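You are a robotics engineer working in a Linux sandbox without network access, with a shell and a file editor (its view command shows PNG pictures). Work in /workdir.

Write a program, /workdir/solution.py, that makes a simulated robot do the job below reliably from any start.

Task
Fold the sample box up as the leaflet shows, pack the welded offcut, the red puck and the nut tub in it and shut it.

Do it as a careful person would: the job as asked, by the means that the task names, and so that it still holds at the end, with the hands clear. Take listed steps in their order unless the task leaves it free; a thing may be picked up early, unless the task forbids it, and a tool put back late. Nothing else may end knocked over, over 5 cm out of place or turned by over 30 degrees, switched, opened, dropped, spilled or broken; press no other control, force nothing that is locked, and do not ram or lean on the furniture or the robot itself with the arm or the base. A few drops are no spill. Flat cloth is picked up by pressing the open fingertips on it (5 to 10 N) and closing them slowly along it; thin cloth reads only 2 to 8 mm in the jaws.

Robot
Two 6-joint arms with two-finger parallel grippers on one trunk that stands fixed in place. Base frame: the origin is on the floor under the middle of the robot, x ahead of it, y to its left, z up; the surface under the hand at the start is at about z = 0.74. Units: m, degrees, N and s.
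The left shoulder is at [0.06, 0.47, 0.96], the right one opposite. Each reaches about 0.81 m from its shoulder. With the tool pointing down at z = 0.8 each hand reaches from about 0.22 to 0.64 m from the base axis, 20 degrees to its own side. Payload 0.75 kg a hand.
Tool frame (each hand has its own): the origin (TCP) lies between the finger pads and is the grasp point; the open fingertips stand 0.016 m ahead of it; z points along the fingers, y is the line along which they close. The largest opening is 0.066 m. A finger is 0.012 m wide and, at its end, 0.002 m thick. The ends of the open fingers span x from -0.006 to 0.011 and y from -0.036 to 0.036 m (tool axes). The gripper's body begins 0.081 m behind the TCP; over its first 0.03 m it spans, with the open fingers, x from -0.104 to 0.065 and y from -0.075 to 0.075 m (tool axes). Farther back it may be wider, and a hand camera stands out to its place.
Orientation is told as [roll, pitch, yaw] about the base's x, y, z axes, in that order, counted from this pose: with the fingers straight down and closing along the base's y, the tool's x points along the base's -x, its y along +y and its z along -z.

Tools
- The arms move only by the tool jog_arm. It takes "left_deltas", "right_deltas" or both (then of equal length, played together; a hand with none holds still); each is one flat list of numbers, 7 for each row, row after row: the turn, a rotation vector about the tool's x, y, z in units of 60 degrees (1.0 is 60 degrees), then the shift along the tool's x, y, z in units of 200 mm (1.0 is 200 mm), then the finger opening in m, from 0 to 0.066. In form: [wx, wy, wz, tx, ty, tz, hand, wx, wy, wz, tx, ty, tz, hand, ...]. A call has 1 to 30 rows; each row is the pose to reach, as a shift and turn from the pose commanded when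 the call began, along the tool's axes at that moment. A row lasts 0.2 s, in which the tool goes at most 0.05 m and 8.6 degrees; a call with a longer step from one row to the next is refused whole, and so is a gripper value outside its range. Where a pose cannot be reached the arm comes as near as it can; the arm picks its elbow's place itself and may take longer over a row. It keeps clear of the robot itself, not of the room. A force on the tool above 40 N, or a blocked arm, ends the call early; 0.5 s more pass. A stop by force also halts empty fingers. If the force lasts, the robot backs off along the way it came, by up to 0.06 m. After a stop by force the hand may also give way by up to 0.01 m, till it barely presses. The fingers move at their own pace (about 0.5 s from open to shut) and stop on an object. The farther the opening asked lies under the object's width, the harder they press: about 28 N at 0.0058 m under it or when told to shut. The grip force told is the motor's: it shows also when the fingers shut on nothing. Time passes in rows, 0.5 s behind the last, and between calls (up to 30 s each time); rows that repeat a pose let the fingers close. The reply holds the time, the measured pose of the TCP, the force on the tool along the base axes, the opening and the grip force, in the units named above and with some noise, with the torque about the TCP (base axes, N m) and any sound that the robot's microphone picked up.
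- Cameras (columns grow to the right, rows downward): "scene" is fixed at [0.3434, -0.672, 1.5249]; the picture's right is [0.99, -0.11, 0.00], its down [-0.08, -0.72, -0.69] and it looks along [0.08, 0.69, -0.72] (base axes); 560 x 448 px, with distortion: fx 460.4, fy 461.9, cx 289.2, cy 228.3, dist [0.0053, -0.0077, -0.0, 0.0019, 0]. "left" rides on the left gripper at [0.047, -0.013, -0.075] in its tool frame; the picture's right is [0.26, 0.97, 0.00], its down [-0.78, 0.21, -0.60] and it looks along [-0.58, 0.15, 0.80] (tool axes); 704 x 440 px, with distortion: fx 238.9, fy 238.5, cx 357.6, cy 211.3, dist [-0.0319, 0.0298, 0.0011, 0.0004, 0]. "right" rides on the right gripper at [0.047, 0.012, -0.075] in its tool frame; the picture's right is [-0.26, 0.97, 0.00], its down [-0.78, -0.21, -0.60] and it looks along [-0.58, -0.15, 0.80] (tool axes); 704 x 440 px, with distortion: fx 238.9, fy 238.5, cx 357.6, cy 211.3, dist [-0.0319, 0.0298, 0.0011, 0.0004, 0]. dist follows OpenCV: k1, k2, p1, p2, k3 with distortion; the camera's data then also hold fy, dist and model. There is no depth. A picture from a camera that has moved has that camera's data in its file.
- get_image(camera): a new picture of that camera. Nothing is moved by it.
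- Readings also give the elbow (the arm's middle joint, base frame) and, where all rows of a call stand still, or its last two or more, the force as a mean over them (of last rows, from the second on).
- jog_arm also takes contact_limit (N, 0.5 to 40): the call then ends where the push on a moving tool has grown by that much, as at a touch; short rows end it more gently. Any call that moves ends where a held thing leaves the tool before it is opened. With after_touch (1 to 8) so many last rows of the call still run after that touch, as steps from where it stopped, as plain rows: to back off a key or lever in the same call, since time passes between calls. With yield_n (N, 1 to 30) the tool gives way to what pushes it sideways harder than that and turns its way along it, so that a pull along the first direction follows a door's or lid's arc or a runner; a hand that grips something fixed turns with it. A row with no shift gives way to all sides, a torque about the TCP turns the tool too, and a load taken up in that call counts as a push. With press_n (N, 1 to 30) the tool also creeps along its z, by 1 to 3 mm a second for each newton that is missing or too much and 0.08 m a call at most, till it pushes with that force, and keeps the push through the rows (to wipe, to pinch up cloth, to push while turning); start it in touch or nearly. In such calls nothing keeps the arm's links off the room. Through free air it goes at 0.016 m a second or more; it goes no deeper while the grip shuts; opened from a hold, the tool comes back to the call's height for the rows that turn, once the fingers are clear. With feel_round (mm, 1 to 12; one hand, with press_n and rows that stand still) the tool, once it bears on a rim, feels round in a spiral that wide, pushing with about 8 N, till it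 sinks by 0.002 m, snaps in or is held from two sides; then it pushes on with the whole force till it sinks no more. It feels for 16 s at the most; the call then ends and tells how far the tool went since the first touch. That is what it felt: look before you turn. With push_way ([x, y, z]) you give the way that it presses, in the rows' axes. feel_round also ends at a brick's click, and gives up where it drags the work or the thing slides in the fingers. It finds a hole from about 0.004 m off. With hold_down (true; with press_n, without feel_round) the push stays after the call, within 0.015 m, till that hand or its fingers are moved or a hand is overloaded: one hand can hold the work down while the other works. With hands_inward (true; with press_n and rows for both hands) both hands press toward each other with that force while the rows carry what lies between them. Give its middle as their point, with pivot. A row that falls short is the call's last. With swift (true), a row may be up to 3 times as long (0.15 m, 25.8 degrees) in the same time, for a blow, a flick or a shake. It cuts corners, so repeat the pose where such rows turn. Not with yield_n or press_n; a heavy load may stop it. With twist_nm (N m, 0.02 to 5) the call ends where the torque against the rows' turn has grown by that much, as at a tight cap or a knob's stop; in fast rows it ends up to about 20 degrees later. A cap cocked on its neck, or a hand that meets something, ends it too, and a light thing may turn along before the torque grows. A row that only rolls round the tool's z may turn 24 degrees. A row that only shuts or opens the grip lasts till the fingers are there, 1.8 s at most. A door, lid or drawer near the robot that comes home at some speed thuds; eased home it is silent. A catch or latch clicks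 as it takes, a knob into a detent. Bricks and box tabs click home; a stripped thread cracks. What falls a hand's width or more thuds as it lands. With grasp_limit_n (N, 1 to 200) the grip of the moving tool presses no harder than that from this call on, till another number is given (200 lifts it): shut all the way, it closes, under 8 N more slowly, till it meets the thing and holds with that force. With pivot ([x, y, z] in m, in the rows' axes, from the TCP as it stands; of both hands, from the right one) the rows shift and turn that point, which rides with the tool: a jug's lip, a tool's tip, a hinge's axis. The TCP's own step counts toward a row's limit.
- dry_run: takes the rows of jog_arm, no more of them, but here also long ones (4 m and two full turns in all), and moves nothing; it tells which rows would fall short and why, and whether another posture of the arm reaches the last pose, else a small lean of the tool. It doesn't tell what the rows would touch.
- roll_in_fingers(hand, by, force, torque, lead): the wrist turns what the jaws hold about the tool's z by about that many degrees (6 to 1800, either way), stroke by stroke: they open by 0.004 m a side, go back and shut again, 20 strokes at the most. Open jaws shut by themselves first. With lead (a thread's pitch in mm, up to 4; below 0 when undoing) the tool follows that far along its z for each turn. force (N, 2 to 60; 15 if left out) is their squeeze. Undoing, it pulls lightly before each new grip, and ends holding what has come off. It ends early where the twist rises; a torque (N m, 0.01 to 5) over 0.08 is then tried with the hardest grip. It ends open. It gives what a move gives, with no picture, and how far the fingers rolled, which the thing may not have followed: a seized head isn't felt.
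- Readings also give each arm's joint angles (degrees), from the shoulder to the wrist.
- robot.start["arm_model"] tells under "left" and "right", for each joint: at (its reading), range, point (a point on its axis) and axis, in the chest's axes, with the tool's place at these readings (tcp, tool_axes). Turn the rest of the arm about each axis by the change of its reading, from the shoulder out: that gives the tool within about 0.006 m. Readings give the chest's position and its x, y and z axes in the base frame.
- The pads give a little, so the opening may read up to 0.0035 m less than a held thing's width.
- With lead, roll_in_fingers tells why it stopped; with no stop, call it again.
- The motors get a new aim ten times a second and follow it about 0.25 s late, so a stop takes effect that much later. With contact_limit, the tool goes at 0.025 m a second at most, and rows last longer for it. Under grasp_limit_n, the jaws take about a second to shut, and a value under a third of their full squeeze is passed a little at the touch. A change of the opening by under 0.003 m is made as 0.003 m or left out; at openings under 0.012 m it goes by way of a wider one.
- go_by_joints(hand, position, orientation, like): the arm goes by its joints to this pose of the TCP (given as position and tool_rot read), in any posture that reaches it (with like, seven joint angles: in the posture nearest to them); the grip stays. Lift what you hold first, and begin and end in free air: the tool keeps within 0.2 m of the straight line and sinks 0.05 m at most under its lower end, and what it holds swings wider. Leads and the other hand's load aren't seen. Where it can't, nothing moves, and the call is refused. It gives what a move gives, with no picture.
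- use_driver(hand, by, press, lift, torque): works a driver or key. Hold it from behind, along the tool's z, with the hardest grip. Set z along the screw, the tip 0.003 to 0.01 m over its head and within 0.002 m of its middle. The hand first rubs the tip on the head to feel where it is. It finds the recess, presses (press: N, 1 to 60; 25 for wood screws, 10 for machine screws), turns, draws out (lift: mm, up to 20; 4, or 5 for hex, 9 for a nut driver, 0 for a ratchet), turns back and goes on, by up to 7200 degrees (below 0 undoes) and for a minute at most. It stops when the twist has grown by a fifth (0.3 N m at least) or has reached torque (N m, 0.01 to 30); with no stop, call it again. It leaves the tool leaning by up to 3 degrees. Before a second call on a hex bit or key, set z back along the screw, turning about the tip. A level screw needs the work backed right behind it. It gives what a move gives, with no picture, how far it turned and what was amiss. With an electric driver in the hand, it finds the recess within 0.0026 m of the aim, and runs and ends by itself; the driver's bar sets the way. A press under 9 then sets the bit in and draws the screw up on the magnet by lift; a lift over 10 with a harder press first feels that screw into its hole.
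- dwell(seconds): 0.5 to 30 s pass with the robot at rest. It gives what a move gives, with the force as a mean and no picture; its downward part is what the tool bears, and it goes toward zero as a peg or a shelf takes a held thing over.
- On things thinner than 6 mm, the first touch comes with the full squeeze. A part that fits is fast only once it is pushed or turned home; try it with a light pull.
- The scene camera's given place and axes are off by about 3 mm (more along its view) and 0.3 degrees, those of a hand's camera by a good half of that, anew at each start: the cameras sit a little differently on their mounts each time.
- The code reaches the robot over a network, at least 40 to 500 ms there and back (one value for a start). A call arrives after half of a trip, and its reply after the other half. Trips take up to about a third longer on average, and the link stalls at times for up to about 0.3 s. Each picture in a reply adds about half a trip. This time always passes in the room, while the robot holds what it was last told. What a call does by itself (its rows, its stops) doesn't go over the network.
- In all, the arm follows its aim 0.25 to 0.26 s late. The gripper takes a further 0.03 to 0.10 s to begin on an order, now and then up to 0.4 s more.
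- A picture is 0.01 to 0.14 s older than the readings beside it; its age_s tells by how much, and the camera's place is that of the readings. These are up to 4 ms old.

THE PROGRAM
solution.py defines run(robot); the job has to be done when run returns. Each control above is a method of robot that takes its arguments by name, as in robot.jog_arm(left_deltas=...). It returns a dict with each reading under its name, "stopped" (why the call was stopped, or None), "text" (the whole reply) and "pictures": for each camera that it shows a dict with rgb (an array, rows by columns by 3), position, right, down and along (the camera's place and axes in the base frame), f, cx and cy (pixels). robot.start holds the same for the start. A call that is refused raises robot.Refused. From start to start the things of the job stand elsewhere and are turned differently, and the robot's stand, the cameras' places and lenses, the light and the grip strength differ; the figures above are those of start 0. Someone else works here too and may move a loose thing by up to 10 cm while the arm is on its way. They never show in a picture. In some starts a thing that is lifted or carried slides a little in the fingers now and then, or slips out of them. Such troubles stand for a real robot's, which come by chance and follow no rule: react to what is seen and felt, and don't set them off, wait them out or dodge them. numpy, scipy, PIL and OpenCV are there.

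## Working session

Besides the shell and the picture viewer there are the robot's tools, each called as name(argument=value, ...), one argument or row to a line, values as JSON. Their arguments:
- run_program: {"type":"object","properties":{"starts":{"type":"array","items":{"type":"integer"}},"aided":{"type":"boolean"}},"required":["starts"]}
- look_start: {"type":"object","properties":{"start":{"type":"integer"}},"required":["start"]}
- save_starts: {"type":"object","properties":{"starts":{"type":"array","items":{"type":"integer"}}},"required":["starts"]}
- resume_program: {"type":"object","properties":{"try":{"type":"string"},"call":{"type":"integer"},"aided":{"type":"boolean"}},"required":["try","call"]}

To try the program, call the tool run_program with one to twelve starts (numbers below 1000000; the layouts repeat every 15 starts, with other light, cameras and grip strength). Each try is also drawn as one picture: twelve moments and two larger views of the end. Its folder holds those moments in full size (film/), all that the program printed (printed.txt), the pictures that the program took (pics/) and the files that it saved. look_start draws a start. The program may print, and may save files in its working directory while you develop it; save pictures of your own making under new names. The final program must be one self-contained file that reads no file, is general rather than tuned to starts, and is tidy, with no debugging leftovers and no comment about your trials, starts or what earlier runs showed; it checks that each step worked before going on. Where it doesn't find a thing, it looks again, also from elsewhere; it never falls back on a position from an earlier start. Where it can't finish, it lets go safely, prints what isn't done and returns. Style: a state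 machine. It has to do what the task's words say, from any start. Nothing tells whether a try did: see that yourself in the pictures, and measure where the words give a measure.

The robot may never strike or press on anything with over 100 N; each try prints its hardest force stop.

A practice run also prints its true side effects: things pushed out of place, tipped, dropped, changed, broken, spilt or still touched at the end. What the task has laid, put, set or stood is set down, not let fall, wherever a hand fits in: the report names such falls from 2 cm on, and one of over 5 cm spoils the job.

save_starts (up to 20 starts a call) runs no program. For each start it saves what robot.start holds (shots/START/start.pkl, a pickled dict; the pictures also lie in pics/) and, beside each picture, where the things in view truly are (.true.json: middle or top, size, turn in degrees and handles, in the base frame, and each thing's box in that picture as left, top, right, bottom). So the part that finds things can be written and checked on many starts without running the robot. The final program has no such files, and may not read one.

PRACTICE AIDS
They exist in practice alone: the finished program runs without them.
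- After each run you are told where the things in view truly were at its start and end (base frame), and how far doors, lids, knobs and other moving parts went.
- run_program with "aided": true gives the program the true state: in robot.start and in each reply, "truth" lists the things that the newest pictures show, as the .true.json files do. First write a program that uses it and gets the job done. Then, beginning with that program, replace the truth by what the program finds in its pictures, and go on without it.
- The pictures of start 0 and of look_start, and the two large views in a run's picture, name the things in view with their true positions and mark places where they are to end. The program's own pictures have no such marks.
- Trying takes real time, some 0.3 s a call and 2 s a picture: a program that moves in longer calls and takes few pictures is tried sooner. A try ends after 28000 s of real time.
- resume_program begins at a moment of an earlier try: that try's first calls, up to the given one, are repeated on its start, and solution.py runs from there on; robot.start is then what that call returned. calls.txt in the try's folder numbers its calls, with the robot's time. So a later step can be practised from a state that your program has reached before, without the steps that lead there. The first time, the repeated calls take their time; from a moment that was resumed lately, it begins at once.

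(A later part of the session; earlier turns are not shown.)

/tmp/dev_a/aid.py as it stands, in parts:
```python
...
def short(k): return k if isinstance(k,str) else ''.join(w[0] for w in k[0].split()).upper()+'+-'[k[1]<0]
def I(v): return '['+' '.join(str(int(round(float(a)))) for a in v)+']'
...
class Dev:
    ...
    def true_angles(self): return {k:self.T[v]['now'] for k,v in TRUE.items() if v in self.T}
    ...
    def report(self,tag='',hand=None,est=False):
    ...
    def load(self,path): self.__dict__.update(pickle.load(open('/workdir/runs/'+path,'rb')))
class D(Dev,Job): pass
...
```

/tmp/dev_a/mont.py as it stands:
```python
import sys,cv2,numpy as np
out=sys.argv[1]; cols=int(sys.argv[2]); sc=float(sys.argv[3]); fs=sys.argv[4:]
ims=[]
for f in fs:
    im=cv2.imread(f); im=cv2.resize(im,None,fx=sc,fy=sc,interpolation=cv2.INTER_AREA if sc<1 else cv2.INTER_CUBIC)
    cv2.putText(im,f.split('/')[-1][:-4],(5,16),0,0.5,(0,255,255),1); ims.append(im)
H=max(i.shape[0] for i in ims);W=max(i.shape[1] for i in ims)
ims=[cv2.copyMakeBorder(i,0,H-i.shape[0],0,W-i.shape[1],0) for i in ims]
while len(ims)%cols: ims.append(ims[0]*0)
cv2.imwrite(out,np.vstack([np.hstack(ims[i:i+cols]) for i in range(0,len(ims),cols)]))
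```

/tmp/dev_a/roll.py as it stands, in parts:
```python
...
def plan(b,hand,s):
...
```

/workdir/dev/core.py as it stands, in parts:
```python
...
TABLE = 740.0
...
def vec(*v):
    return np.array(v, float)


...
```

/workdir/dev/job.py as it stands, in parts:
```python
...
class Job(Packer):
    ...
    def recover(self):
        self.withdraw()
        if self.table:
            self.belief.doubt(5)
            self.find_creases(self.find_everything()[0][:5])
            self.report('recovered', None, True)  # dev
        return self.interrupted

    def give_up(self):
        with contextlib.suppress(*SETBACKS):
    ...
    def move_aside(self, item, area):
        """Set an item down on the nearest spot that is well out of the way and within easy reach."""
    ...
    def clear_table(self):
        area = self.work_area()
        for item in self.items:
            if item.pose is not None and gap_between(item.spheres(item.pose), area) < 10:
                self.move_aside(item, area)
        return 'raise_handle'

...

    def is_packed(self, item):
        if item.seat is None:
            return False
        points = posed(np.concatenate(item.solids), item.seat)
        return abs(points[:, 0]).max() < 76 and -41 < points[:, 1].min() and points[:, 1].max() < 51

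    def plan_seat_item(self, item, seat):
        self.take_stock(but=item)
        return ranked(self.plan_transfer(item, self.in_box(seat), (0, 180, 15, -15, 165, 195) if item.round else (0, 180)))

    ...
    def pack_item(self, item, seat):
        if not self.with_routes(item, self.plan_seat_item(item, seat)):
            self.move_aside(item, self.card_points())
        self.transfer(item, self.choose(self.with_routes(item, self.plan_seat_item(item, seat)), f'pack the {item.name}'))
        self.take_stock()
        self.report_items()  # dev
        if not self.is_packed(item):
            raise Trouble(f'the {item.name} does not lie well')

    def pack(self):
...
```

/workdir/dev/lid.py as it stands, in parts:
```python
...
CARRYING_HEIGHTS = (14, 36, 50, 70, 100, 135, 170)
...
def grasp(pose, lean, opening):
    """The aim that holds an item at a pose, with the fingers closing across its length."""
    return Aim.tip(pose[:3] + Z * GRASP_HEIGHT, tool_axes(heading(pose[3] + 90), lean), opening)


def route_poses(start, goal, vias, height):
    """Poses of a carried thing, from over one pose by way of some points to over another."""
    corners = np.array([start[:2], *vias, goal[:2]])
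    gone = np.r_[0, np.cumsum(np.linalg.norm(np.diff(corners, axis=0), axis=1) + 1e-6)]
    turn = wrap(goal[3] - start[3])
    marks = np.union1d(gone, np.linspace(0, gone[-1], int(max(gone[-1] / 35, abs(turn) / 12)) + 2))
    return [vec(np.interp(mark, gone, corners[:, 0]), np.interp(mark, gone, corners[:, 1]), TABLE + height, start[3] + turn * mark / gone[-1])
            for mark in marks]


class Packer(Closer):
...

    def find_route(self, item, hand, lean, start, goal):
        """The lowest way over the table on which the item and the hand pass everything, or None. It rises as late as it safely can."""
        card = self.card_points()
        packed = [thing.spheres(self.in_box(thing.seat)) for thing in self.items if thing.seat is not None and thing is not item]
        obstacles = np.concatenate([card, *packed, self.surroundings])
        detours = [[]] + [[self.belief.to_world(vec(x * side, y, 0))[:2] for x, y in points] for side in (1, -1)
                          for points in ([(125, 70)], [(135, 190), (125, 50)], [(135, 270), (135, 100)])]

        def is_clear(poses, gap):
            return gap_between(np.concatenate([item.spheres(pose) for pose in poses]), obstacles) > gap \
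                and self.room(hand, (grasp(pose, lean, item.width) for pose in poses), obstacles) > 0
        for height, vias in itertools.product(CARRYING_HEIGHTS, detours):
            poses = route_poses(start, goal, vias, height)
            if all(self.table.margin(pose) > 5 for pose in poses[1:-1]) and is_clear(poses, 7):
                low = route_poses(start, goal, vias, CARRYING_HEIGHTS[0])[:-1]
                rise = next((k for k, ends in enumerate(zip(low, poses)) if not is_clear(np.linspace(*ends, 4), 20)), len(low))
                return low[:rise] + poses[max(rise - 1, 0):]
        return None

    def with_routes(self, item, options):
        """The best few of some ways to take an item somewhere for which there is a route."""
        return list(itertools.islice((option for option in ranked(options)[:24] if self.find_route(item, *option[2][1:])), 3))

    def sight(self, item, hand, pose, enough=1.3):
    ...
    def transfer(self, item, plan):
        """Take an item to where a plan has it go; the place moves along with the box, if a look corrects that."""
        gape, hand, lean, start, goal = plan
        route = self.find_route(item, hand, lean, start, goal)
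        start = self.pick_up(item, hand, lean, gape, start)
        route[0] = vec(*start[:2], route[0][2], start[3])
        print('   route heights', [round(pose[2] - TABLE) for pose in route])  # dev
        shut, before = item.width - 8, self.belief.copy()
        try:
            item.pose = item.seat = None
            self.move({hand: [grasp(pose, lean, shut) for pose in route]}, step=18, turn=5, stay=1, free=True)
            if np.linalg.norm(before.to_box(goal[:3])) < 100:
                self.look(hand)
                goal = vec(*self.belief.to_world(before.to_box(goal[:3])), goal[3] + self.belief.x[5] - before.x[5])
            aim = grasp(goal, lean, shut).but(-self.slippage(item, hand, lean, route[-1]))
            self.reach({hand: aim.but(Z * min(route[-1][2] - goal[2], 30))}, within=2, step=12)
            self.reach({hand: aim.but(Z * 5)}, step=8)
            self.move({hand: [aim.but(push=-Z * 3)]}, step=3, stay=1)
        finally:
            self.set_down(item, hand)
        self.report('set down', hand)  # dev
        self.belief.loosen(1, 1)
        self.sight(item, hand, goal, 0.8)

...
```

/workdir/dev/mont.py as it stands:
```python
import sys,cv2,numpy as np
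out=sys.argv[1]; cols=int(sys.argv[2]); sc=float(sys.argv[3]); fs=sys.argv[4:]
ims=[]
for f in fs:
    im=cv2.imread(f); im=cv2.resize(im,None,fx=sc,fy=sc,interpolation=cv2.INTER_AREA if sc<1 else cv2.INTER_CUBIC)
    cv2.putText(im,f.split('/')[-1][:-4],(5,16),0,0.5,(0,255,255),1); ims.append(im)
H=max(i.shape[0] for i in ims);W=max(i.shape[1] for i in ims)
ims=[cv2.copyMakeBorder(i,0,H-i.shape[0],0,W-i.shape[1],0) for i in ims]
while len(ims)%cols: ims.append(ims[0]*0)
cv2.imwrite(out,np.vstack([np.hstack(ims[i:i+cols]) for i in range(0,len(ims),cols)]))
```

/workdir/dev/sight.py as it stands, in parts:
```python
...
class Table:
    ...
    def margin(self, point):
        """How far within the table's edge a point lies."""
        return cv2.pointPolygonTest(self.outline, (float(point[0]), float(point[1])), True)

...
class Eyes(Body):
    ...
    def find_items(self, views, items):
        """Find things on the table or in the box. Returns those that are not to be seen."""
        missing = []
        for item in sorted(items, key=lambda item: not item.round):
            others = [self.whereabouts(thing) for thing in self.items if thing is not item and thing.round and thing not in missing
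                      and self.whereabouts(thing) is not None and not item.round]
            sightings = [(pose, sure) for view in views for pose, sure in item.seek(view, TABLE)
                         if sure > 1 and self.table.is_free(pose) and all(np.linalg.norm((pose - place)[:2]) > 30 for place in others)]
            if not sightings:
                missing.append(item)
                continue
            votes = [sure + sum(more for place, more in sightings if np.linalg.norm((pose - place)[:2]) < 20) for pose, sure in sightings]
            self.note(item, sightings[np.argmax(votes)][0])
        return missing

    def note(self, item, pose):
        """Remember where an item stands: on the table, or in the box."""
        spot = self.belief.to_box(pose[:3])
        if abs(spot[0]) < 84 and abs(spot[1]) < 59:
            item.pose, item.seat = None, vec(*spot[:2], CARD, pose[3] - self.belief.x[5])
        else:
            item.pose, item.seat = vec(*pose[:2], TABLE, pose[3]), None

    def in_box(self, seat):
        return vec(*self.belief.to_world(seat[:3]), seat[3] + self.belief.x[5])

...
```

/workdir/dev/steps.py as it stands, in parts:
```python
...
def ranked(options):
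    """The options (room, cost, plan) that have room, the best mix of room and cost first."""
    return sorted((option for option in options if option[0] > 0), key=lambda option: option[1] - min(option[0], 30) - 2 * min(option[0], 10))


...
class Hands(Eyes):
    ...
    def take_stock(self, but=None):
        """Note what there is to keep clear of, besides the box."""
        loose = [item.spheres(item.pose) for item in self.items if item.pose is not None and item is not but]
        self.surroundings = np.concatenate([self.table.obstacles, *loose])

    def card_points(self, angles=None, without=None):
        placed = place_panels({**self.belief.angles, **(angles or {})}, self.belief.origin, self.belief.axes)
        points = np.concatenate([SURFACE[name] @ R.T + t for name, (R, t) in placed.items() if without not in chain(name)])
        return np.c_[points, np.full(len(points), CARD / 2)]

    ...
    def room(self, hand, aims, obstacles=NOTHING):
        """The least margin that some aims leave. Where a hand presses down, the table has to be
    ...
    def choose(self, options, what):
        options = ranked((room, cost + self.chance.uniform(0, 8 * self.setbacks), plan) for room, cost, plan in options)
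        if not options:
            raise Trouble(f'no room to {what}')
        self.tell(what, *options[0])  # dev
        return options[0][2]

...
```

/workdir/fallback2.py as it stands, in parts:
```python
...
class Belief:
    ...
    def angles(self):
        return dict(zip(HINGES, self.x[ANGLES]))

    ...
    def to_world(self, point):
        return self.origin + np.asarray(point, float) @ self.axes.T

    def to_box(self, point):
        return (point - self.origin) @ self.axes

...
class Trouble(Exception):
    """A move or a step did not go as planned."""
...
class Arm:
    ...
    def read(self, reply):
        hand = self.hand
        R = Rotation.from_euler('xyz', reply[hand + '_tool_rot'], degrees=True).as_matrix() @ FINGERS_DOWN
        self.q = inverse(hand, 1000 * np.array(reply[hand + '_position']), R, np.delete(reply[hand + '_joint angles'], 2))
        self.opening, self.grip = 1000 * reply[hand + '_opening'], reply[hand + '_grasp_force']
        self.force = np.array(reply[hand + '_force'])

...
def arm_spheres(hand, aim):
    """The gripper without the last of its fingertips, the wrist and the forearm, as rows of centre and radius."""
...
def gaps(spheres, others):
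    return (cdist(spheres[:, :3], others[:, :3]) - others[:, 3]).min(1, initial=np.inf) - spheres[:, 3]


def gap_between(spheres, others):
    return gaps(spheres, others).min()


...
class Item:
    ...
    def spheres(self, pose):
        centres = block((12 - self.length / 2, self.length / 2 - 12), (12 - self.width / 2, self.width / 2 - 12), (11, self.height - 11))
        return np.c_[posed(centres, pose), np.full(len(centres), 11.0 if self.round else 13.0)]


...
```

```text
truly, at the start (base frame, m): sample box middle [0.497, 0.087, 0.741], turned 167.0 degrees; welded offcut middle [0.389, -0.325, 0.751], turned -49.0 degrees; sample box inside top [0.497, 0.086, 0.743], turned 167.0 degrees; red puck middle [0.405, -0.226, 0.75], turned 108.0 degrees; nut tub middle [0.389, 0.312, 0.753], turned -104.0 degrees; sample box right front ear middle [0.415, 0.186, 0.741], turned to -0.0 degrees (shut 90.0, open 0.0); sample box right side middle [0.397, 0.11, 0.741], turned to 0.0 degrees (shut 90.0, open 0.0); sample box right lid wing middle [0.374, -0.041, 0.741], turned to 0.0 degrees (shut 90.0, open 0.0); sample box front wall middle [0.514, 0.163, 0.741], turned to -0.0 degrees (shut 90.0, open 0.0); sample box lid flap middle [0.45, -0.126, 0.741], turned to 0.0 degrees (shut 90.0, open 0.0); sample box wall top middle [0.519, 0.185, 0.741], turned to -0.0 degrees (shut 90.0, open 0.0); sample box inner wall middle [0.524, 0.206, 0.741], turned to 0.0 degrees (shut 90.0, open 0.0); sample box right back ear middle [0.381, 0.035, 0.741], turned to 0.0 degrees (shut 90.0, open 0.0); sample box lid middle [0.465, -0.059, 0.741], turned to -0.0 degrees (shut 90.0, open 0.0); sample box back wall middle [0.481, 0.012, 0.741], turned to -0.0 degrees (shut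 90.0, open 0.0); sample box left lid wing middle [0.555, -0.082, 0.741], turned to 0.0 degrees (shut 90.0, open 0.0)
truly, at the end (base frame, m): sample box middle [0.409, 0.024, 0.741], turned -159.0 degrees; welded offcut middle [0.367, 0.015, 0.754], turned 21.0 degrees; sample box inside top [0.41, 0.022, 0.743], turned -159.0 degrees; red puck middle [0.419, -0.079, 0.75], turned 139.0 degrees; nut tub middle [0.389, 0.312, 0.753], turned -104.0 degrees; sample box lid flap middle [0.468, -0.129, 0.855], turned to 53.1 degrees (shut 90.0, open 0.0); sample box right lid wing middle [0.378, -0.115, 0.815], turned to 90.4 degrees (shut 90.0, open 0.0); sample box lid middle [0.454, -0.093, 0.804], turned to -1.1 degrees (shut 90.0, open 0.0); sample box wall top middle [0.389, 0.076, 0.779], turned to 82.1 degrees (shut 90.0, open 0.0); sample box front wall middle [0.388, 0.079, 0.76], turned to 89.2 degrees (shut 90.0, open 0.0); sample box inner wall middle [0.39, 0.073, 0.761], turned to 96.6 degrees (shut 90.0, open 0.0); sample box right back ear middle [0.37, -0.049, 0.76], turned to 93.6 degrees (shut 90.0, open 0.0); sample box left lid wing middle [0.525, -0.058, 0.815], turned to 94.0 degrees (shut 90.0, open 0.0); sample box back wall middle [0.435, -0.044, 0.754], turned to 43.9 degrees (shut 90.0, open 0.0); sample box left side middle [0.488, 0.054, 0.76], turned to 88.2 degrees (shut 90.0, open 0.0); sample box right side middle [0.331, -0.006, 0.76], turned to 89.5 degrees (shut 90.0, open 0.0)
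truly, parts that move: sample box right front ear turns from 90 (shut) to 0 (open) degrees: -0 at the start, -45.4 to 147.5 on the way, 89.4 at the end; sample box right side turns from 90 (shut) to 0 (open) degrees: 0 at the start, -1.9 to 137.8 on the way, 89.5 at the end; sample box right lid wing turns from 90 (shut) to 0 (open) degrees: 0 at the start, 0 to 172 on the way, 90.4 at the end; sample box front wall turns from 90 (shut) to 0 (open) degrees: -0 at the start, -0 to 91.2 on the way, 89.2 at the end; sample box lid flap turns from 90 (shut) to 0 (open) degrees: 0 at the start, 0 to 101 on the way, 53.1 at the end; sample box wall top turns from 90 (shut) to 0 (open) degrees: -0 at the start, -0.9 to 98.5 on the way, 82.1 at the end; sample box inner wall turns from 90 (shut) to 0 (open) degrees: 0 at the start, -1.2 to 109.2 on the way, 96.6 at the end; sample box right back ear turns from 90 (shut) to 0 (open) degrees: 0 at the start, -7.1 to 172 on the way, 93.6 at the end

start 106: the program ran to its end; ended at 1209 s after 646 calls; force stops 0; side effects: none; picture: runs/085_start106/film.png
truly, at the start (base frame, m): sample box middle [0.441, 0.147, 0.741], turned 34.0 degrees; welded offcut middle [0.423, -0.087, 0.751], turned -68.0 degrees; sample box inside top [0.44, 0.148, 0.743], turned 34.0 degrees; red puck middle [0.566, -0.064, 0.75], turned 170.0 degrees; nut tub middle [0.31, 0.002, 0.753], turned -92.0 degrees; sample box right back ear middle [0.483, 0.268, 0.741], turned to 0.0 degrees (shut 90.0, open 0.0); sample box right lid wing middle [0.433, 0.326, 0.741], turned to 0.0 degrees (shut 90.0, open 0.0); sample box back wall middle [0.398, 0.212, 0.741], turned to -0.0 degrees (shut 90.0, open 0.0); box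 leaflet middle [0.622, 0.407, 0.873], turned -41.0 degrees; sample box lid middle [0.358, 0.272, 0.741], turned to -0.0 degrees (shut 90.0, open 0.0); sample box right side middle [0.527, 0.204, 0.741], turned to 0.0 degrees (shut 90.0, open 0.0); sample box left front ear middle [0.4, 0.025, 0.741], turned to 0.0 degrees (shut 90.0, open 0.0); sample box lid flap middle [0.32, 0.328, 0.741], turned to 0.0 degrees (shut 90.0, open 0.0); sample box left lid wing middle [0.279, 0.222, 0.741], turned to 0.0 degrees (shut 90.0, open 0.0); sample box left side middle [0.356, 0.09, 0.741], turned to 0.0 degrees (shut 90.0, open 0.0); sample box right front ear middle [0.57, 0.139, 0.741], turned to -0.0 degrees (shut 90.0, open 0.0)
truly, at the end (base frame, m): sample box inside top [0.41, -0.016, 0.743], turned -22.0 degrees; sample box wall top middle [0.388, -0.07, 0.779], turned to 81.9 degrees (shut 90.0, open 0.0); box leaflet middle [0.622, 0.407, 0.873], turned -41.0 degrees; sample box front wall middle [0.386, -0.073, 0.76], turned to 89.2 degrees (shut 90.0, open 0.0); sample box inner wall middle [0.389, -0.066, 0.761], turned to 96.9 degrees (shut 90.0, open 0.0); sample box lid flap middle [0.391, -0.062, 0.759], turned to 82.6 degrees (shut 90.0, open 0.0); sample box left back ear middle [0.373, 0.058, 0.76], turned to 89.2 degrees (shut 90.0, open 0.0); sample box back wall middle [0.432, 0.038, 0.76], turned to 86.3 degrees (shut 90.0, open 0.0); sample box left lid wing middle [0.338, 0.018, 0.762], turned to 90.2 degrees (shut 90.0, open 0.0); sample box left side middle [0.331, 0.014, 0.76], turned to 89.9 degrees (shut 90.0, open 0.0); sample box lid middle [0.412, -0.011, 0.776], turned to 96.4 degrees (shut 90.0, open 0.0); sample box right side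 middle [0.487, -0.05, 0.76], turned to 89.7 degrees (shut 90.0, open 0.0)
truly, parts that move: sample box right back ear turns from 90 (shut) to 0 (open) degrees: 0 at the start, -1.6 to 172 on the way, 90.1 at the end; sample box right lid wing turns from 90 (shut) to 0 (open) degrees: 0 at the start, 0 to 170.7 on the way, 90.9 at the end; sample box back wall turns from 90 (shut) to 0 (open) degrees: -0 at the start, -9.4 to 90.9 on the way, 86.3 at the end; sample box lid turns from 90 (shut) to 0 (open) degrees: -0 at the start, -4.1 to 96.4 on the way, 96.4 at the end; sample box right side turns from 90 (shut) to 0 (open) degrees: 0 at the start, 0 to 135.1 on the way, 89.7 at the end; sample box left front ear turns from 90 (shut) to 0 (open) degrees: 0 at the start, -54.2 to 145.6 on the way, 89.5 at the end; sample box lid flap turns from 90 (shut) to 0 (open) degrees: 0 at the start, 0 to 100 on the way, 82.6 at the end; sample box left lid wing turns from 90 (shut) to 0 (open) degrees: 0 at the start, 0 to 172 on the way, 90.2 at the end

start 107: the program ran to its end; ended at 1385 s after 675 calls; force stops 0; side effects: none; picture: runs/085_start107/film.png
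truly, at the start (base frame, m): sample box middle [0.377, 0.057, 0.741], turned 161.0 degrees; welded offcut middle [0.304, -0.361, 0.751], turned 99.0 degrees; sample box inside top [0.377, 0.055, 0.743], turned 161.0 degrees; red puck middle [0.383, -0.244, 0.75], turned 92.0 degrees; nut tub middle [0.313, 0.297, 0.753], turned 27.0 degrees; sample box left lid wing middle [0.415, -0.118, 0.741], turned to 0.0 degrees (shut 90.0, open 0.0); sample box lid flap middle [0.306, -0.149, 0.741], turned to 0.0 degrees (shut 90.0, open 0.0); sample box lid middle [0.328, -0.085, 0.741], turned to -0.0 degrees (shut 90.0, open 0.0); sample box left back ear middle [0.449, -0.049, 0.741], turned to 0.0 degrees (shut 90.0, open 0.0); sample box back wall middle [0.352, -0.017, 0.741], turned to -0.0 degrees (shut 90.0, open 0.0); sample box right lid wing middle [0.24, -0.057, 0.741], turned to 0.0 degrees (shut 90.0, open 0.0); sample box right front ear middle [0.307, 0.165, 0.741], turned to -0.0 degrees (shut 90.0, open 0.0); sample box right side middle [0.28, 0.091, 0.741], turned to 0.0 degrees (shut 90.0, open 0.0); sample box front wall middle [0.403, 0.13, 0.741], turned to -0.0 degrees (shut 90.0, open 0.0); sample box wall top middle [0.41, 0.151, 0.741], turned to -0.0 degrees (shut 90.0, open 0.0); sample box inner wall middle [0.417, 0.171, 0.741], turned to 0.0 degrees (shut 90.0, open 0.0)
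truly, at the end (base frame, m): sample box inside top [0.411, 0.021, 0.743], turned -157.0 degrees; sample box wall top middle [0.388, 0.074, 0.779], turned to 84.2 degrees (shut 90.0, open 0.0); sample box front wall middle [0.387, 0.077, 0.76], turned to 89.3 degrees (shut 90.0, open 0.0); sample box inner wall middle [0.39, 0.071, 0.761], turned to 96.4 degrees (shut 90.0, open 0.0); sample box lid flap middle [0.392, 0.067, 0.762], turned to 82.0 degrees (shut 90.0, open 0.0); sample box right back ear middle [0.373, -0.053, 0.76], turned to 89.6 degrees (shut 90.0, open 0.0); sample box right lid wing middle [0.339, -0.013, 0.764], turned to 90.3 degrees (shut 90.0, open 0.0); sample box back wall middle [0.433, -0.033, 0.76], turned to 86.1 degrees (shut 90.0, open 0.0); sample box right side middle [0.332, -0.01, 0.76], turned to 89.6 degrees (shut 90.0, open 0.0); sample box lid middle [0.413, 0.015, 0.777], turned to 95.1 degrees (shut 90.0, open 0.0); sample box left side middle [0.488, 0.055, 0.76], turned to 89.6 degrees (shut 90.0, open 0.0)
truly, parts that move: sample box left lid wing turns from 90 (shut) to 0 (open) degrees: 0 at the start, 0 to 172 on the way, 94.3 at the end; sample box lid flap turns from 90 (shut) to 0 (open) degrees: 0 at the start, 0 to 107.8 on the way, 82 at the end; sample box lid turns from 90 (shut) to 0 (open) degrees: -0 at the start, -3.6 to 95.1 on the way, 95.1 at the end; sample box left back ear turns from 90 (shut) to 0 (open) degrees: 0 at the start, -3.6 to 172 on the way, 89.1 at the end; sample box back wall turns from 90 (shut) to 0 (open) degrees: -0 at the start, -8.9 to 90.9 on the way, 86.1 at the end; sample box right lid wing turns from 90 (shut) to 0 (open) degrees: 0 at the start, 0 to 172 on the way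, 90.3 at the end; sample box right front ear turns from 90 (shut) to 0 (open) degrees: -0 at the start, -53.4 to 150.1 on the way, 89.5 at the end; sample box right side turns from 90 (shut) to 0 (open) degrees: 0 at the start, -0.6 to 143 on the way, 89.6 at the end
```

```bash
cd /workdir; for k in 99 105; do echo "#### $k"; awk '/^== pack/{p=1} p' runs/085_start$k/printed.txt | grep -v "^ *$" | cut -c1-165 | head -48; done
```

```text
#### 99
== pack n=558 t=1036 cpu=73
  > pack the box room 13: [43 -8 3 0] [-6 23 3 0] [-46 -7 3 0]
  > pack the welded offcut room 19: 66.0 r 10 [380 -301 740 54] [369 14 743 382]
   item 561 fcut 2.2 [1 -2 0] 
   item 563 fcut 2.2 [2 -2 0] 
[565] grasped: back=38 |r e[0 1 -2] o40
   route heights [14, 14, 14, 14, 14, 14, 50, 50, 50, 50, 50, 50, 50]
   item 568 fcut 2.2 [3 -1 -6] slip[3 1 -9]
[577] set down: |r e[-1 1 5] o50
   item 578 fcut 1.7 [-1 -3 0] 
   items fcut in[50 -6 179] e[-1 -3] puck [490 -412 0] e[3 -5]  tub [325 298 0] e[4 -3]
  > pack the red puck room 26: 66.0 r -30 [490 -412 740 502] [426 3 743 202]
   item 580 puck 2.2 [1 -2 0] 
   item 582 puck 2.1 [1 -2 0] 
[586] grasped: |r e[1 1 0] o39
   route heights [14, 14, 14, 14, 14, 14, 14, 14, 70, 70, 70, 70, 70, 70, 70, 70, 70, 70]
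   item 590 puck 2.0 [2 -3 0] slip[1 0 1]
[599] set down: |r e[1 -1 3] o49
   item 600 puck 2.2 [2 -2 0] 
   items fcut in[50 -6 179] e[0 -3] puck in[-5 24 0] e[2 -2]  tub [325 298 0] e[4 -3]
  > pack the nut tub room 12: 66.0 l 10 [325 298 740 382] [453 46 743 382]
   item 604  tub 2.4 [3 -2 0] 
   item 607  tub 2.5 [2 -2 0] 
[610] grasped: |l e[1 0 1] o40
   route heights [14, 14, 14, 14, 14, 14, 50, 50, 50, 50, 50]
   item 613  tub 2.4 [1 -3 0] slip[1 0 0]
[621] set down: |l e[2 2 7] o51
   item 622  tub 2.4 [2 -3 0] 
   items fcut in[50 -6 179] e[-1 -3] puck in[-5 24 0] e[1 -2]  tub in[-45 -6 180] e[2 -3]
== shut n=622 t=1135 cpu=78
  > shut the lid room 28: r 0 [-2 -6 -8] [0 4 -9]
[626] pressed: |l e[-1 -1 0] o0
[630] back up: back=91 lid=10 |l e[-1 -1 0] o0 |r e[-1 4 2] o0
[631] lid over: lid=45 BE+=92 |l e[-1 -1 0] o0 |r e[2 -1 1] o0
[635] lid low: lid=62 flap=48(43) |l e[2 -1 1] o0 |r e[1 -1 2] o0
[638] flap (-63, 66, 65): flap=62 |l e[-1 2 2] o0 |r e[1 -2 2] o0
       back=90.7 lid=62.8 flap=61.7 [-1 -64 68] [1 -3 72]
[639] flap (-60, 55, 65): back=88 lid=68 flap=73 |l e[-1 3 3] o0 |r e[0 -1 0] o0
       back=87.6 lid=68.1 flap=73.2 [-1 -59 59] [0 -3 70]
[640] flap (-53, 45, 66): back=81 lid=76 flap=84 BE+=89 BE-=89 |l e[-1 5 5] o0 |r e[1 -2 1] o0
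       back=81.3 lid=76.0 flap=83.9 [-1 -51 51] [1 -4 70]
[641] flap (-45, 42, 68): flap=93 |l e[-1 4 3] o0 |r e[1 -1 3] o0
       back=81.5 lid=76.7 flap=93.4 [-1 -43 46] [1 -4 70]
[642] flap (-46, 42, 76): lid=79 flap=84 |l e[-2 -1 -1] o0 |r e[0 0 7] o0
       back=82.4 lid=79.2 flap=83.8 [-2 -49 42] [0 -6 65]
   !! 643 stopped in row 4 (right hand): the force on the tool passed its limit at 40 N (the readings are from after the stop); the commanded pose is now the me
[644] flap (-48, 42, 83): |l e[-2 2 3] o0 |r e[-1 1 10] o0
       back=83.3 lid=81.9 flap=83.1 [-3 -48 46] [-1 -7 60]
#### 105
== pack n=601 t=1180 cpu=81
  > pack the box room 12: [43 -8 3 0] [-6 23 3 0] [-46 -7 3 0]
  > pack the welded offcut room 21: 66.0 r 10 [392 -328 740 310] [370 10 743 382]
   item 604 fcut 2.3 [1 -3 0] 
   item 606 fcut 2.3 [0 -2 0] 
[609] grasped: back=41 |r e[1 0 -1] o40
   route heights [14, 14, 14, 14, 14, 14, 14, 50, 50, 50, 50, 50, 50, 50]
   item 612 fcut 2.2 [2 -3 -4] slip[1 0 -2]
[618] set down: |r e[-1 -2 7] o48
   item 619 fcut 2.2 [0 -1 0] 
   items fcut in[44 -9 180] e[0 -1] puck [479 -300 0] e[1 -4]  tub [393 309 0] e[4 -3]
  > pack the red puck room 23: 66.0 r -20 [479 -300 740 532] [428 0 743 202]
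   item 621 puck 2.2 [0 -2 0] 
   item 623 puck 2.2 [0 -2 0] 
[625] grasped: |r e[-1 -2 0] o39
   route heights [14, 14, 14, 50, 50, 50, 50, 50, 50, 50, 50, 50, 50, 50, 50]
   look 627 0.05 0.00
   !! 628 stopped in row 7 (right hand): the force on the tool changed by as much as was asked; the commanded pose now lies on the row's line, as far along as t
pack: the box does not look as it should
== recover n=630 t=1240 cpu=84
   items fcut in[44 -6 -172] e[4 -2] puck [429 -3 0] e[2 -2]  tub [390 310 0] e[1 -2]
[641] recovered: back=33 W+=90(83) box[459 238 741 -172]
== pack n=641 t=1260 cpu=126
  > move the box room 26: l side 1 [84 35 8][0 3 -9]
[645] pinched: |l e[0 -1 -2] o2
   look 649 0.49 0.69
[649] carried: back=49 W+=90(84) box[410 21 742 -158] |l e[0 2 0] o58
  > pack the box room 11: [43 -8 3 0] [-6 23 3 0] [-46 -7 3 0]
  > pack the red puck room 11: 66.0 r 10 [429 -3 740 382] [425 1 743 382]
   item 652 puck -2.3 [95 76 0] 
pack: the red puck is not where it was
== recover n=652 t=1318 cpu=128
   items fcut in[54 -5 -178] e[-6 -5] puck [429 -3 0] e[10 76]  tub [392 311 0] e[3 -1]
[679] recovered:
== pack n=679 t=1358 cpu=138
  > pack the box room 12: [43 -8 3 0] [-6 23 3 0] [-46 -7 3 0]
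  > pack the welded offcut room 17: 54.0 l 0 [360 3 743 204] [369 10 743 202]
   item 681 fcut 2.2 [0 -2 0] 
   item 683 fcut 1.8 [0 -2 0] 
[687] grasped: |l e[-2 5 7] o40
   route heights [50, 50]
   look 689 0.39 0.72
   item 690 fcut 2.0 [0 -2 1] slip[-1 -1 -6]
[698] set down: back=44 |l e[0 2 10] o48
   item 699 fcut 2.2 [0 -1 0] 
   items fcut in[44 -9 -1] e[0 -1] puck [429 -3 0] e[10 76]  tub [392 311 0] e[3 -1]
  > pack the red puck room 14: 66.0 r 30 [429 -3 740 351] [425 2 743 381]
   item 702 puck -2.4 [96 75 0] 
```

```bash
cd /workdir; for d in runs/085_*; do grep -H -E "^[a-z_]+: " $d/printed.txt | cut -c1-130 | sed 's/runs\/085_start//; s/\/printed.txt//' ; done; for k in 101 104; do grep -B2 -A1 "force on the tool" runs/085_start$k/printed.txt | cut -c1-170; done
```

```text
104:raise_sides: the right hand cannot reach [349. -51. 766.]
105:pack: the box does not look as it should
105:pack: the red puck is not where it was
105:pack: the red puck is not where it was
105:pack: no room to pack the welded offcut
105:pack: no room to pack the welded offcut
105:pack: no room to pack the welded offcut
105:pack: no room to pack the welded offcut
99:shut: the flap has not gone in
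99:shut: the flap does not go in
99:shut: stopped in row 1 (right hand): the force on the tool passed its limit at 40 N (the readings are
99:shut: stopped in row 1 (right hand): the force on the tool passed its limit at 40 N (the readings are
99:shut: the fingers did not close on the card
99:recover: an arm fell short
99:shut: the flap has not gone in
  > fold the side room 23: l [84 -35] -18 1
[191] stroke to 75: S+=63 |l e[4 -1 1] o50
   !! 192 stopped in row 2 (left hand): the force on the tool passed its limit at 40 N (the readings are from after the stop); the commanded pose is now the mea
[196] rest: S+=30 FE+=70(80) box[427 25 742 -170]
[457] pinched: |r e[-1 0 -2] o2
[465] pushed: S+=88 BE+=172 |l e[-6 -5 1] o0
   !! 467 stopped in row 2 (right hand): the force on the tool passed its limit at 40 N (the readings are from after the stop); the commanded pose is now the me
[471] ear: BE+=95
```

```bash
cd /workdir; ls runs/085_start105/pics/*.png | sed 's/.*\///' | awk -F_ '$1>=660 && $1<=700' | tr '\n' ' '; echo; ls runs/085_start105 | head -30 | tr '\n' ' '; echo; ls runs/085_start99/pics/*.png | sed 's/.*\///' | awk -F_ '$1>=660 && $1<=730' | tr '\n' ' '; echo; sed -n 620,632p runs/085_start105/calls.txt | tr '\n' ';'; grep -n "back rests\|back up\|carried" runs/085_start105/printed.txt | tail -5 | cut -c1-150;  awk '/^\[644\]/{p=1} p' runs/085_start99/printed.txt | grep -v "^ *$" | cut -c1-150 | sed -n 3,16p
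```

```text
660_right.png 662_right.png 667_right.png 668_right.png 676_right.png 678_right.png 680_right.png 684_right.png 692_left.png 693_right.png 695_left.png 696_right.png 698_scene.png 700_left.png 
calls.txt film film.png item_010.pkl item_013.pkl item_018.pkl item_028.pkl item_604.pkl item_606.pkl item_612.pkl item_619.pkl item_621.pkl item_623.pkl item_652.pkl item_681.pkl item_683.pkl item_690.pkl item_699.pkl item_702.pkl look_002.jpg look_003.jpg look_005.jpg look_006.jpg look_008.jpg look_008.pkl look_010i.jpg look_013i.jpg look_018i.jpg look_028i.jpg look_031.jpg 
662_left.png 665_left.png 670_left.png 671_left.png 680_left.png 682_left.png 686_right.png 693_left.png 710_left.png 711_right.png 713_left.png 714_right.png 716_scene.png 718_left.png 722_right.png 729_left.png 
620 1221.3 s jog_arm;621 1221.5 s get_image;622 1222.8 s jog_arm;623 1223.0 s get_image;624 1224.5 s jog_arm;625 1226.8 s jog_arm;626 1233.4 s jog_arm;627 1233.6 s get_image;628 1237.3 s jog_arm;629 1238.6 s jog_arm;630 1240.5 s jog_arm;631 1241.9 s jog_arm;632 1243.6 s jog_arm;175:[561] carried: box[412 25 741 -172] |l e[-2 3 2] o58
183:[589] carried: box[413 21 741 -158] |l e[-2 3 4] o58
186:[597] back up: back=90 lid=10 |l e[0 -3 0] o0 |r e[-4 2 3] o0
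187:[601] back rests: back=90(41) lid=1
214:[649] carried: back=49 W+=90(84) box[410 21 742 -158] |l e[0 2 0] o58
shut: the flap has not gone in
== recover n=644 t=1175 cpu=79
   items fcut in[52 -7 -182] e[-2 -6] puck in[-7 26 -202] e[4 -5]  tub in[-47 -10 -202] e[3 -1]
[657] recovered: back=51 lid=47 flap=50(43) BE+=89(95) box[421 13 741 -158]
== shut n=657 t=1196 cpu=132
  > shut the lid room 30: r 0 [-3 -5 -8] [0 4 -9]
[661] pressed: |l e[1 -1 0] o0
[665] back up: back=77 lid=62 |l e[1 -1 0] o0 |r e[-3 1 0] o0
[666] lid over: lid=67 |l e[1 -1 0] o0 |r e[3 -6 -2] o0
[670] lid low: back=81(87) lid=76 flap=50(44) BE+=89(94) |l e[1 2 1] o0 |r e[0 -4 0] o0
[674] flap (-67, 47, 65): |l e[2 4 4] o0 |r e[-1 -4 0] o0
       back=81.6 lid=76.1 flap=50.4 [2 -66 52] [-1 -5 70]
[675] flap (-62, 43, 65): flap=57 |l e[2 4 2] o0 |r e[-1 -4 0] o0
       back=81.4 lid=76.4 flap=56.6 [2 -61 46] [-1 -6 70]
```

```bash
cd /workdir; a=runs/085_start105/pics; b=runs/085_start99/pics; python3 dev/mont.py v/f085.png 3 0.6 $a/667_right.png $a/680_right.png $a/684_right.png $b/682_left.png $b/686_right.png $b/693_left.png $b/710_left.png $b/714_right.png $b/716_scene.png
```

```text
(no output)
```

View /workdir/v/f085.png

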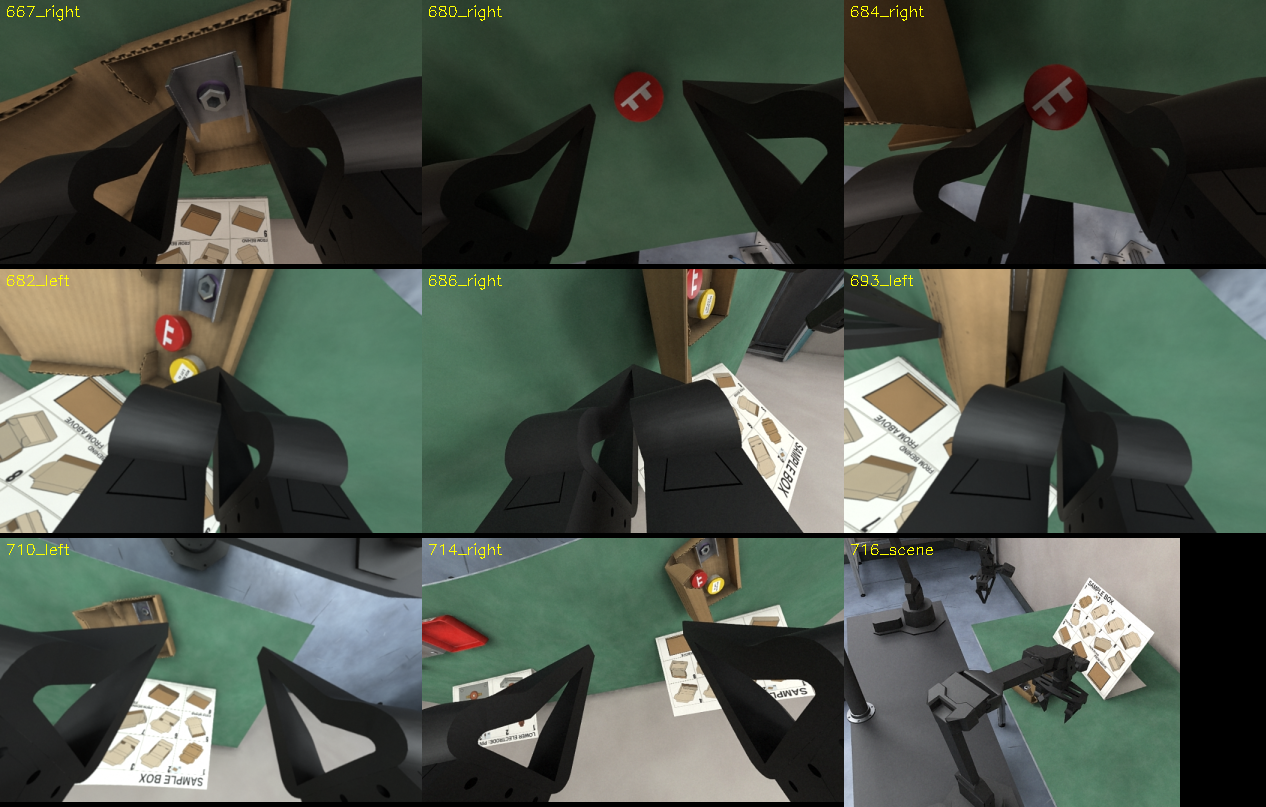

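```bash
cd /workdir/dev; cat > t105.py <<'X'
from aid import *
b=D.__new__(D); b.load('085_start105/state_601.pkl'); b.robot=None
print({short(k):round(v) for k,v in b.belief.angles.items()}, b.belief.x[:6].round(1)); print({short(k):round(v) for k,v in b.true_angles().items()})
off,puck,tub=b.items
off.pose=None; off.seat=vec(44,-9,3,180); b.take_stock(but=puck)
start,goal=vec(479,-300,740,532),vec(428,0,743,202)
route=b.find_route(puck,'right',-20,start,goal)
card=b.card_points(); names=np.concatenate([[short(n)]*len(SURFACE[n]) for n in NAMES])
fine=[a+(c-a)*s for a,c in zip(route,route[1:]) for s in (0,0.5)]+route[-1:]
for p in fine:
    aim=grasp(p,-20,40); sp=arm_spheres('right',aim); g=gaps(sp,card); k=g.argmin(); j=(cdist(sp[k:k+1,:3],card[:,:3])).argmin()
    print(I(b.belief.to_box(p[:3])),round(p[3]),'item',round(gap_between(puck.spheres(p),card)),'hand',round(g.min()),'sphere',k,I(HAND_SPHERES[k]) if k<len(HAND_SPHERES) else 'fore',names[j],I(b.belief.to_box(card[j,:3])))
X
python3 t105.py
```

```text
{'front': 89, 'top': 82, 'inner': 97, 'back': 41, 'lid': 1, 'flap': 53, 'S+': 89, 'FE+': 89, 'BE+': 95, 'W+': 92, 'S-': 89, 'FE-': 89, 'BE-': 93, 'W-': 94} [412.7  18.8 740.   -0.    0.  202.3]
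{'front': 89, 'top': 82, 'inner': 97, 'back': 90, 'lid': 1, 'flap': 53, 'S+': 90, 'FE+': 89, 'BE+': 94, 'W+': 90, 'S-': 88, 'FE-': 89, 'BE-': 94, 'W-': 94}
[60 320 14] 532 item 147 hand 63 sphere 14 [0 -55 -97 22] flap [67 166 116]
[64 304 14] 533 item 133 hand 47 sphere 14 [0 -55 -97 22] flap [67 166 116]
[68 288 14] 534 item 119 hand 33 sphere 14 [0 -55 -97 22] flap [67 166 116]
[72 272 14] 536 item 106 hand 20 sphere 14 [0 -55 -97 22] flap [67 166 116]
[76 256 14] 537 item 94 hand 11 sphere 14 [0 -55 -97 22] flap [67 166 116]
[76 256 32] 537 item 83 hand 18 sphere 14 [0 -55 -97 22] flap [64 165 124]
[76 256 50] 537 item 74 hand 25 sphere 13 [0 -21 -57 19] flap [67 166 116]
[81 240 50] 538 item 60 hand 14 sphere 13 [0 -21 -57 19] flap [67 166 116]
[85 224 50] 540 item 47 hand 10 sphere 13 [0 -21 -57 19] flap [67 166 116]
[89 208 50] 541 item 37 hand 2 sphere 11 [8 -13 -30 10] lid [80 166 96]
[93 192 50] 542 item 28 hand 4 sphere 11 [8 -13 -30 10] W+ [79 153 98]
[97 176 50] 543 item 18 hand 7 sphere 7 [8 -8 -10 6] lid [80 148 80]
[102 159 50] 544 item 9 hand 10 sphere 3 [6 -4 4 4] lid [80 136 70]
[106 143 50] 546 item 6 hand 16 sphere 3 [6 -4 4 4] W+ [79 118 65]
[110 127 50] 547 item 8 hand 21 sphere 3 [6 -4 4 4] W+ [79 102 65]
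[114 111 50] 548 item 13 hand 27 sphere 3 [6 -4 4 4] W+ [79 94 67]
[118 95 50] 550 item 18 hand 37 sphere 3 [6 -4 4 4] W+ [79 91 58]
[122 83 50] 550 item 24 hand 41 sphere 3 [6 -4 4 4] S+ [85 54 38]
[125 70 50] 551 item 26 hand 44 sphere 3 [6 -4 4 4] S+ [85 46 38]
[122 69 50] 552 item 23 hand 41 sphere 3 [6 -4 4 4] S+ [85 46 38]
[118 68 50] 552 item 20 hand 39 sphere 3 [6 -4 4 4] S+ [85 46 38]
[103 62 50] 553 item 10 hand 25 sphere 2 [6 4 4 4] W+ [79 94 67]
[87 57 50] 554 item 10 hand 14 sphere 2 [6 4 4 4] W+ [79 94 67]
[71 51 50] 556 item 9 hand 14 sphere 0 [-2 4 4 4] W+ [79 91 58]
[56 45 50] 557 item 10 hand 19 sphere 4 [-4 8 -10 6] W+ [79 94 67]
[40 40 50] 558 item 14 hand 26 sphere 8 [-8 13 -30 10] W+ [79 98 75]
[24 34 50] 560 item 21 hand 34 sphere 0 [-2 4 4 4] BE+ [54 53 34]
[9 29 50] 561 item 32 hand 41 sphere 0 [-2 4 4 4] BE+ [46 53 30]
[-7 23 50] 562 item 35 hand 52 sphere 0 [-2 4 4 4] BE+ [40 52 25]
```

```bash
cd /workdir/dev; python3 - <<'X'
def sub(f,a,b):
    s=open(f).read(); assert s.count(a)==1,(f,a,s.count(a)); open(f,'w').write(s.replace(a,b))
s=open('lid.py').read()
a=s.index('    def find_route('); b=s.index('    def with_routes(')
s=s[:a]+'''    def find_route(self, item, hand, lean, start, goal, berth):
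        """The lowest way on which the item and the hand pass everything, and the lid by a berth, or None. It rises as late as it safely can."""
        card = self.card_points()
        card[card[:, 2] > TABLE + 48, 3] += berth
        packed = [thing.spheres(self.in_box(thing.seat)) for thing in self.items if thing.seat is not None and thing is not item]
        obstacles = np.concatenate([card, *packed, self.surroundings])
        detours = [[]] + [[self.belief.to_world(vec(x * side, y, 0))[:2] for x, y in points] for wide in (135, 165) for side in (1, -1)
                          for points in ([(wide - 10, 70)], [(wide, 190), (wide - 10, 40)], [(wide, 270), (wide, 40)])]

        def is_clear(poses, gap):
            return gap_between(np.concatenate([item.spheres(pose) for pose in poses]), obstacles) > gap \\
                and self.room(hand, (grasp(pose, lean, item.width) for pose in poses), obstacles) > 0
        for height in CARRYING_HEIGHTS:
            for vias in detours if is_clear(route_poses(start, goal, [], height)[::-1][:1], 7) else ():
                poses = route_poses(start, goal, vias, height)
                if all(self.table.margin(pose) > 5 for pose in poses[1:-1]) and is_clear(poses, 7):
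                    low = route_poses(start, goal, vias, CARRYING_HEIGHTS[0])[:-1]
                    rise = next((k for k, ends in enumerate(zip(low, poses)) if not is_clear(np.linspace(*ends, 4), 20)), len(low))
                    return low[:rise] + poses[max(rise - 1, 0):]
        return None

'''+s[b:]
open('lid.py','w').write(s)
sub('lid.py','''            for vias in detours if is_clear(route_poses(start, goal, [], height)[::-1][:1], 7) else ():
''','''            ends = [vec(*pose[:2], TABLE + height, pose[3]) for pose in (start, goal)]
            for vias in detours if is_clear(ends, 7) else ():
''')
sub('lid.py',"for k, ends in enumerate(zip(low, poses)) if not is_clear(np.linspace(*ends, 4), 20)","for k, lift in enumerate(zip(low, poses)) if not is_clear(np.linspace(*lift, 4), 20)")
sub('lid.py','''        """The best few of some ways to take an item somewhere for which there is a route."""
        return list(itertools.islice((option for option in ranked(options)[:24] if self.find_route(item, *option[2][1:])), 3))
''','''        """The best few of some ways to take an item somewhere for which there is a route, with that route added to their plans."""
        options = ranked(options)[:24]
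        for berth in (14, 8, 3):
            routed = ((room, cost + 0.3 * max(route[-1][2] - TABLE - 50, 0), (*plan, route)) for room, cost, plan in options
                      for route in [self.find_route(item, *plan[1:], berth)] if route)
            best = ranked(itertools.islice(routed, 4))
            if best:
                return best
        return []
''')
sub('lid.py','''        gape, hand, lean, start, goal = plan
        route = self.find_route(item, hand, lean, start, goal)
''','''        gape, hand, lean, start, goal, route = plan
''')
sub('lid.py',"int(max(gone[-1] / 35, abs(turn) / 12))","int(max(gone[-1] / 22, abs(turn) / 10))")
sub('lid.py',"step=18, turn=5, stay=1, free=True)","step=22, turn=5, stay=1, free=True)")
sub('job.py','''        if not self.with_routes(item, self.plan_seat_item(item, seat)):
            self.move_aside(item, self.card_points())
        self.transfer(item, self.choose(self.with_routes(item, self.plan_seat_item(item, seat)), f'pack the {item.name}'))
''','''        options = self.with_routes(item, self.plan_seat_item(item, seat))
        if not options:
            self.move_aside(item, self.card_points())
            options = self.with_routes(item, self.plan_seat_item(item, seat))
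        self.transfer(item, self.choose(options, f'pack the {item.name}'))
''')
sub('job.py','''        if not self.is_packed(item):
            raise Trouble(f'the {item.name} does not lie well')
''','')
sub('job.py','''                if not self.is_packed(item):
                    self.pack_item(item, seat)
''','''                for _ in range(2):
                    if not self.is_packed(item):
                        self.pack_item(item, seat)
                if not self.is_packed(item):
                    raise Trouble(f'the {item.name} does not lie well')
''')
sub('job.py','''    def is_packed(self, item):
''','''    def is_packed(self, item):
        """Whether an item lies in the box, clear of where the wings, the flap and the back wall go."""
''')
sub('job.py',"abs(points[:, 0]).max() < 76","abs(points[:, 0]).max() < 73")
sub('job.py','''            self.report('recovered', None, True)  # dev
''','''            self.report('recovered', None, True)  # dev
        if self.near:
            self.clear_table()
''')
sub('sight.py','''            self.note(item, sightings[np.argmax(votes)][0])
''','''            pose = sightings[np.argmax(votes)][0]
            if item.seat is None or np.linalg.norm((pose - self.in_box(item.seat))[:2]) > 12:   # else the close look was surer
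                self.note(item, pose)
''')
X
sed -i "s/route=b.find_route(puck,'right',-20,start,goal)/import time; t=time.time(); o=b.with_routes(puck,b.plan_seat_item(puck,vec(-6,23,3,0))); print([(round(r),round(c),p[1:3],round(p[-1][-1][2]-740)) for r,c,p in o],time.time()-t); _,_,lean,_,_,route=o[0][2]/; s/grasp(p,-20,40)/grasp(p,lean,40)/; s/for s in (0,0.5)/for s in (0,)/" t105.py; python3 t105.py | tail -n +3 | cut -c1-90; cd ..; grep -B6 -A3 "cannot reach" runs/085_start104/printed.txt | cut -c1-150
```

```text
[(23, 7, ('right', -20), 50), (27, 11, ('right', 30), 50), (27, 12, ('right', 30), 50), (2
[60 321 14] 532 item 147 hand 63 sphere 14 [0 -55 -97 22] flap [67 166 116]
[71 302 14] 534 item 131 hand 46 sphere 14 [0 -55 -97 22] flap [67 166 116]
[81 283 14] 535 item 116 hand 34 sphere 14 [0 -55 -97 22] flap [67 166 116]
[92 264 14] 537 item 102 hand 27 sphere 14 [0 -55 -97 22] flap [70 167 108]
[103 246 14] 538 item 90 hand 25 sphere 13 [0 -21 -57 19] lid [80 166 96]
[114 227 14] 540 item 81 hand 26 sphere 13 [0 -21 -57 19] lid [80 166 96]
[125 208 14] 541 item 73 hand 36 sphere 13 [0 -21 -57 19] lid [80 160 91]
[135 190 14] 543 item 67 hand 42 sphere 21 [48 0 -86 24] lid [80 166 96]
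[135 189 14] 543 item 67 hand 41 sphere 21 [48 0 -86 24] lid [80 166 96]
[134 168 14] 544 item 54 hand 35 sphere 21 [48 0 -86 24] lid [80 166 96]
[134 168 50] 544 item 37 hand 42 sphere 3 [6 -4 4 4] lid [80 142 75]
[132 146 50] 546 item 31 hand 42 sphere 3 [6 -4 4 4] W+ [79 126 72]
[131 124 50] 547 item 29 hand 42 sphere 3 [6 -4 4 4] W+ [79 102 65]
[129 103 50] 549 item 28 hand 43 sphere 3 [6 -4 4 4] W+ [79 94 67]
[128 81 50] 550 item 30 hand 45 sphere 3 [6 -4 4 4] S+ [85 54 38]
[126 59 50] 552 item 26 hand 45 sphere 3 [6 -4 4 4] S+ [85 38 38]
[125 40 50] 553 item 25 hand 44 sphere 3 [6 -4 4 4] S+ [85 14 38]
[123 40 50] 553 item 23 hand 43 sphere 3 [6 -4 4 4] S+ [85 14 38]
[101 37 50] 555 item 9 hand 30 sphere 3 [6 -4 4 4] S+ [85 14 38]
[80 34 50] 556 item 8 hand 24 sphere 1 [-2 -4 4 4] S+ [85 6 38]
[58 31 50] 558 item 15 hand 26 sphere 0 [-2 4 4 4] BE+ [70 55 37]
[37 29 50] 559 item 19 hand 29 sphere 0 [-2 4 4 4] BE+ [54 53 34]
[15 26 50] 561 item 29 hand 38 sphere 0 [-2 4 4 4] BE+ [46 53 30]
[-6 23 50] 562 item 36 hand 52 sphere 0 [-2 4 4 4] BE+ [40 52 25]
[179] stroke to 77: S-=62 |r e[-5 -5 1] o49
   look 183 0.21 0.87
[183] rest: S-=30 box[442 -39 742 -18]
[189] stroke to 84: S-=64 |r e[-7 -3 2] o50
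   look 193 0.22 0.88
[193] rest: S+=74 S-=34 box[447 -58 742 -29]
raise_sides: the right hand cannot reach [349. -51. 766.]
== recover n=194 t=433 cpu=33
   items fcut [339 -243 100] e[2 1] puck [449 -245 0] e[3 0]  tub [443 287 0] e[1 -2]
[205] recovered:
```

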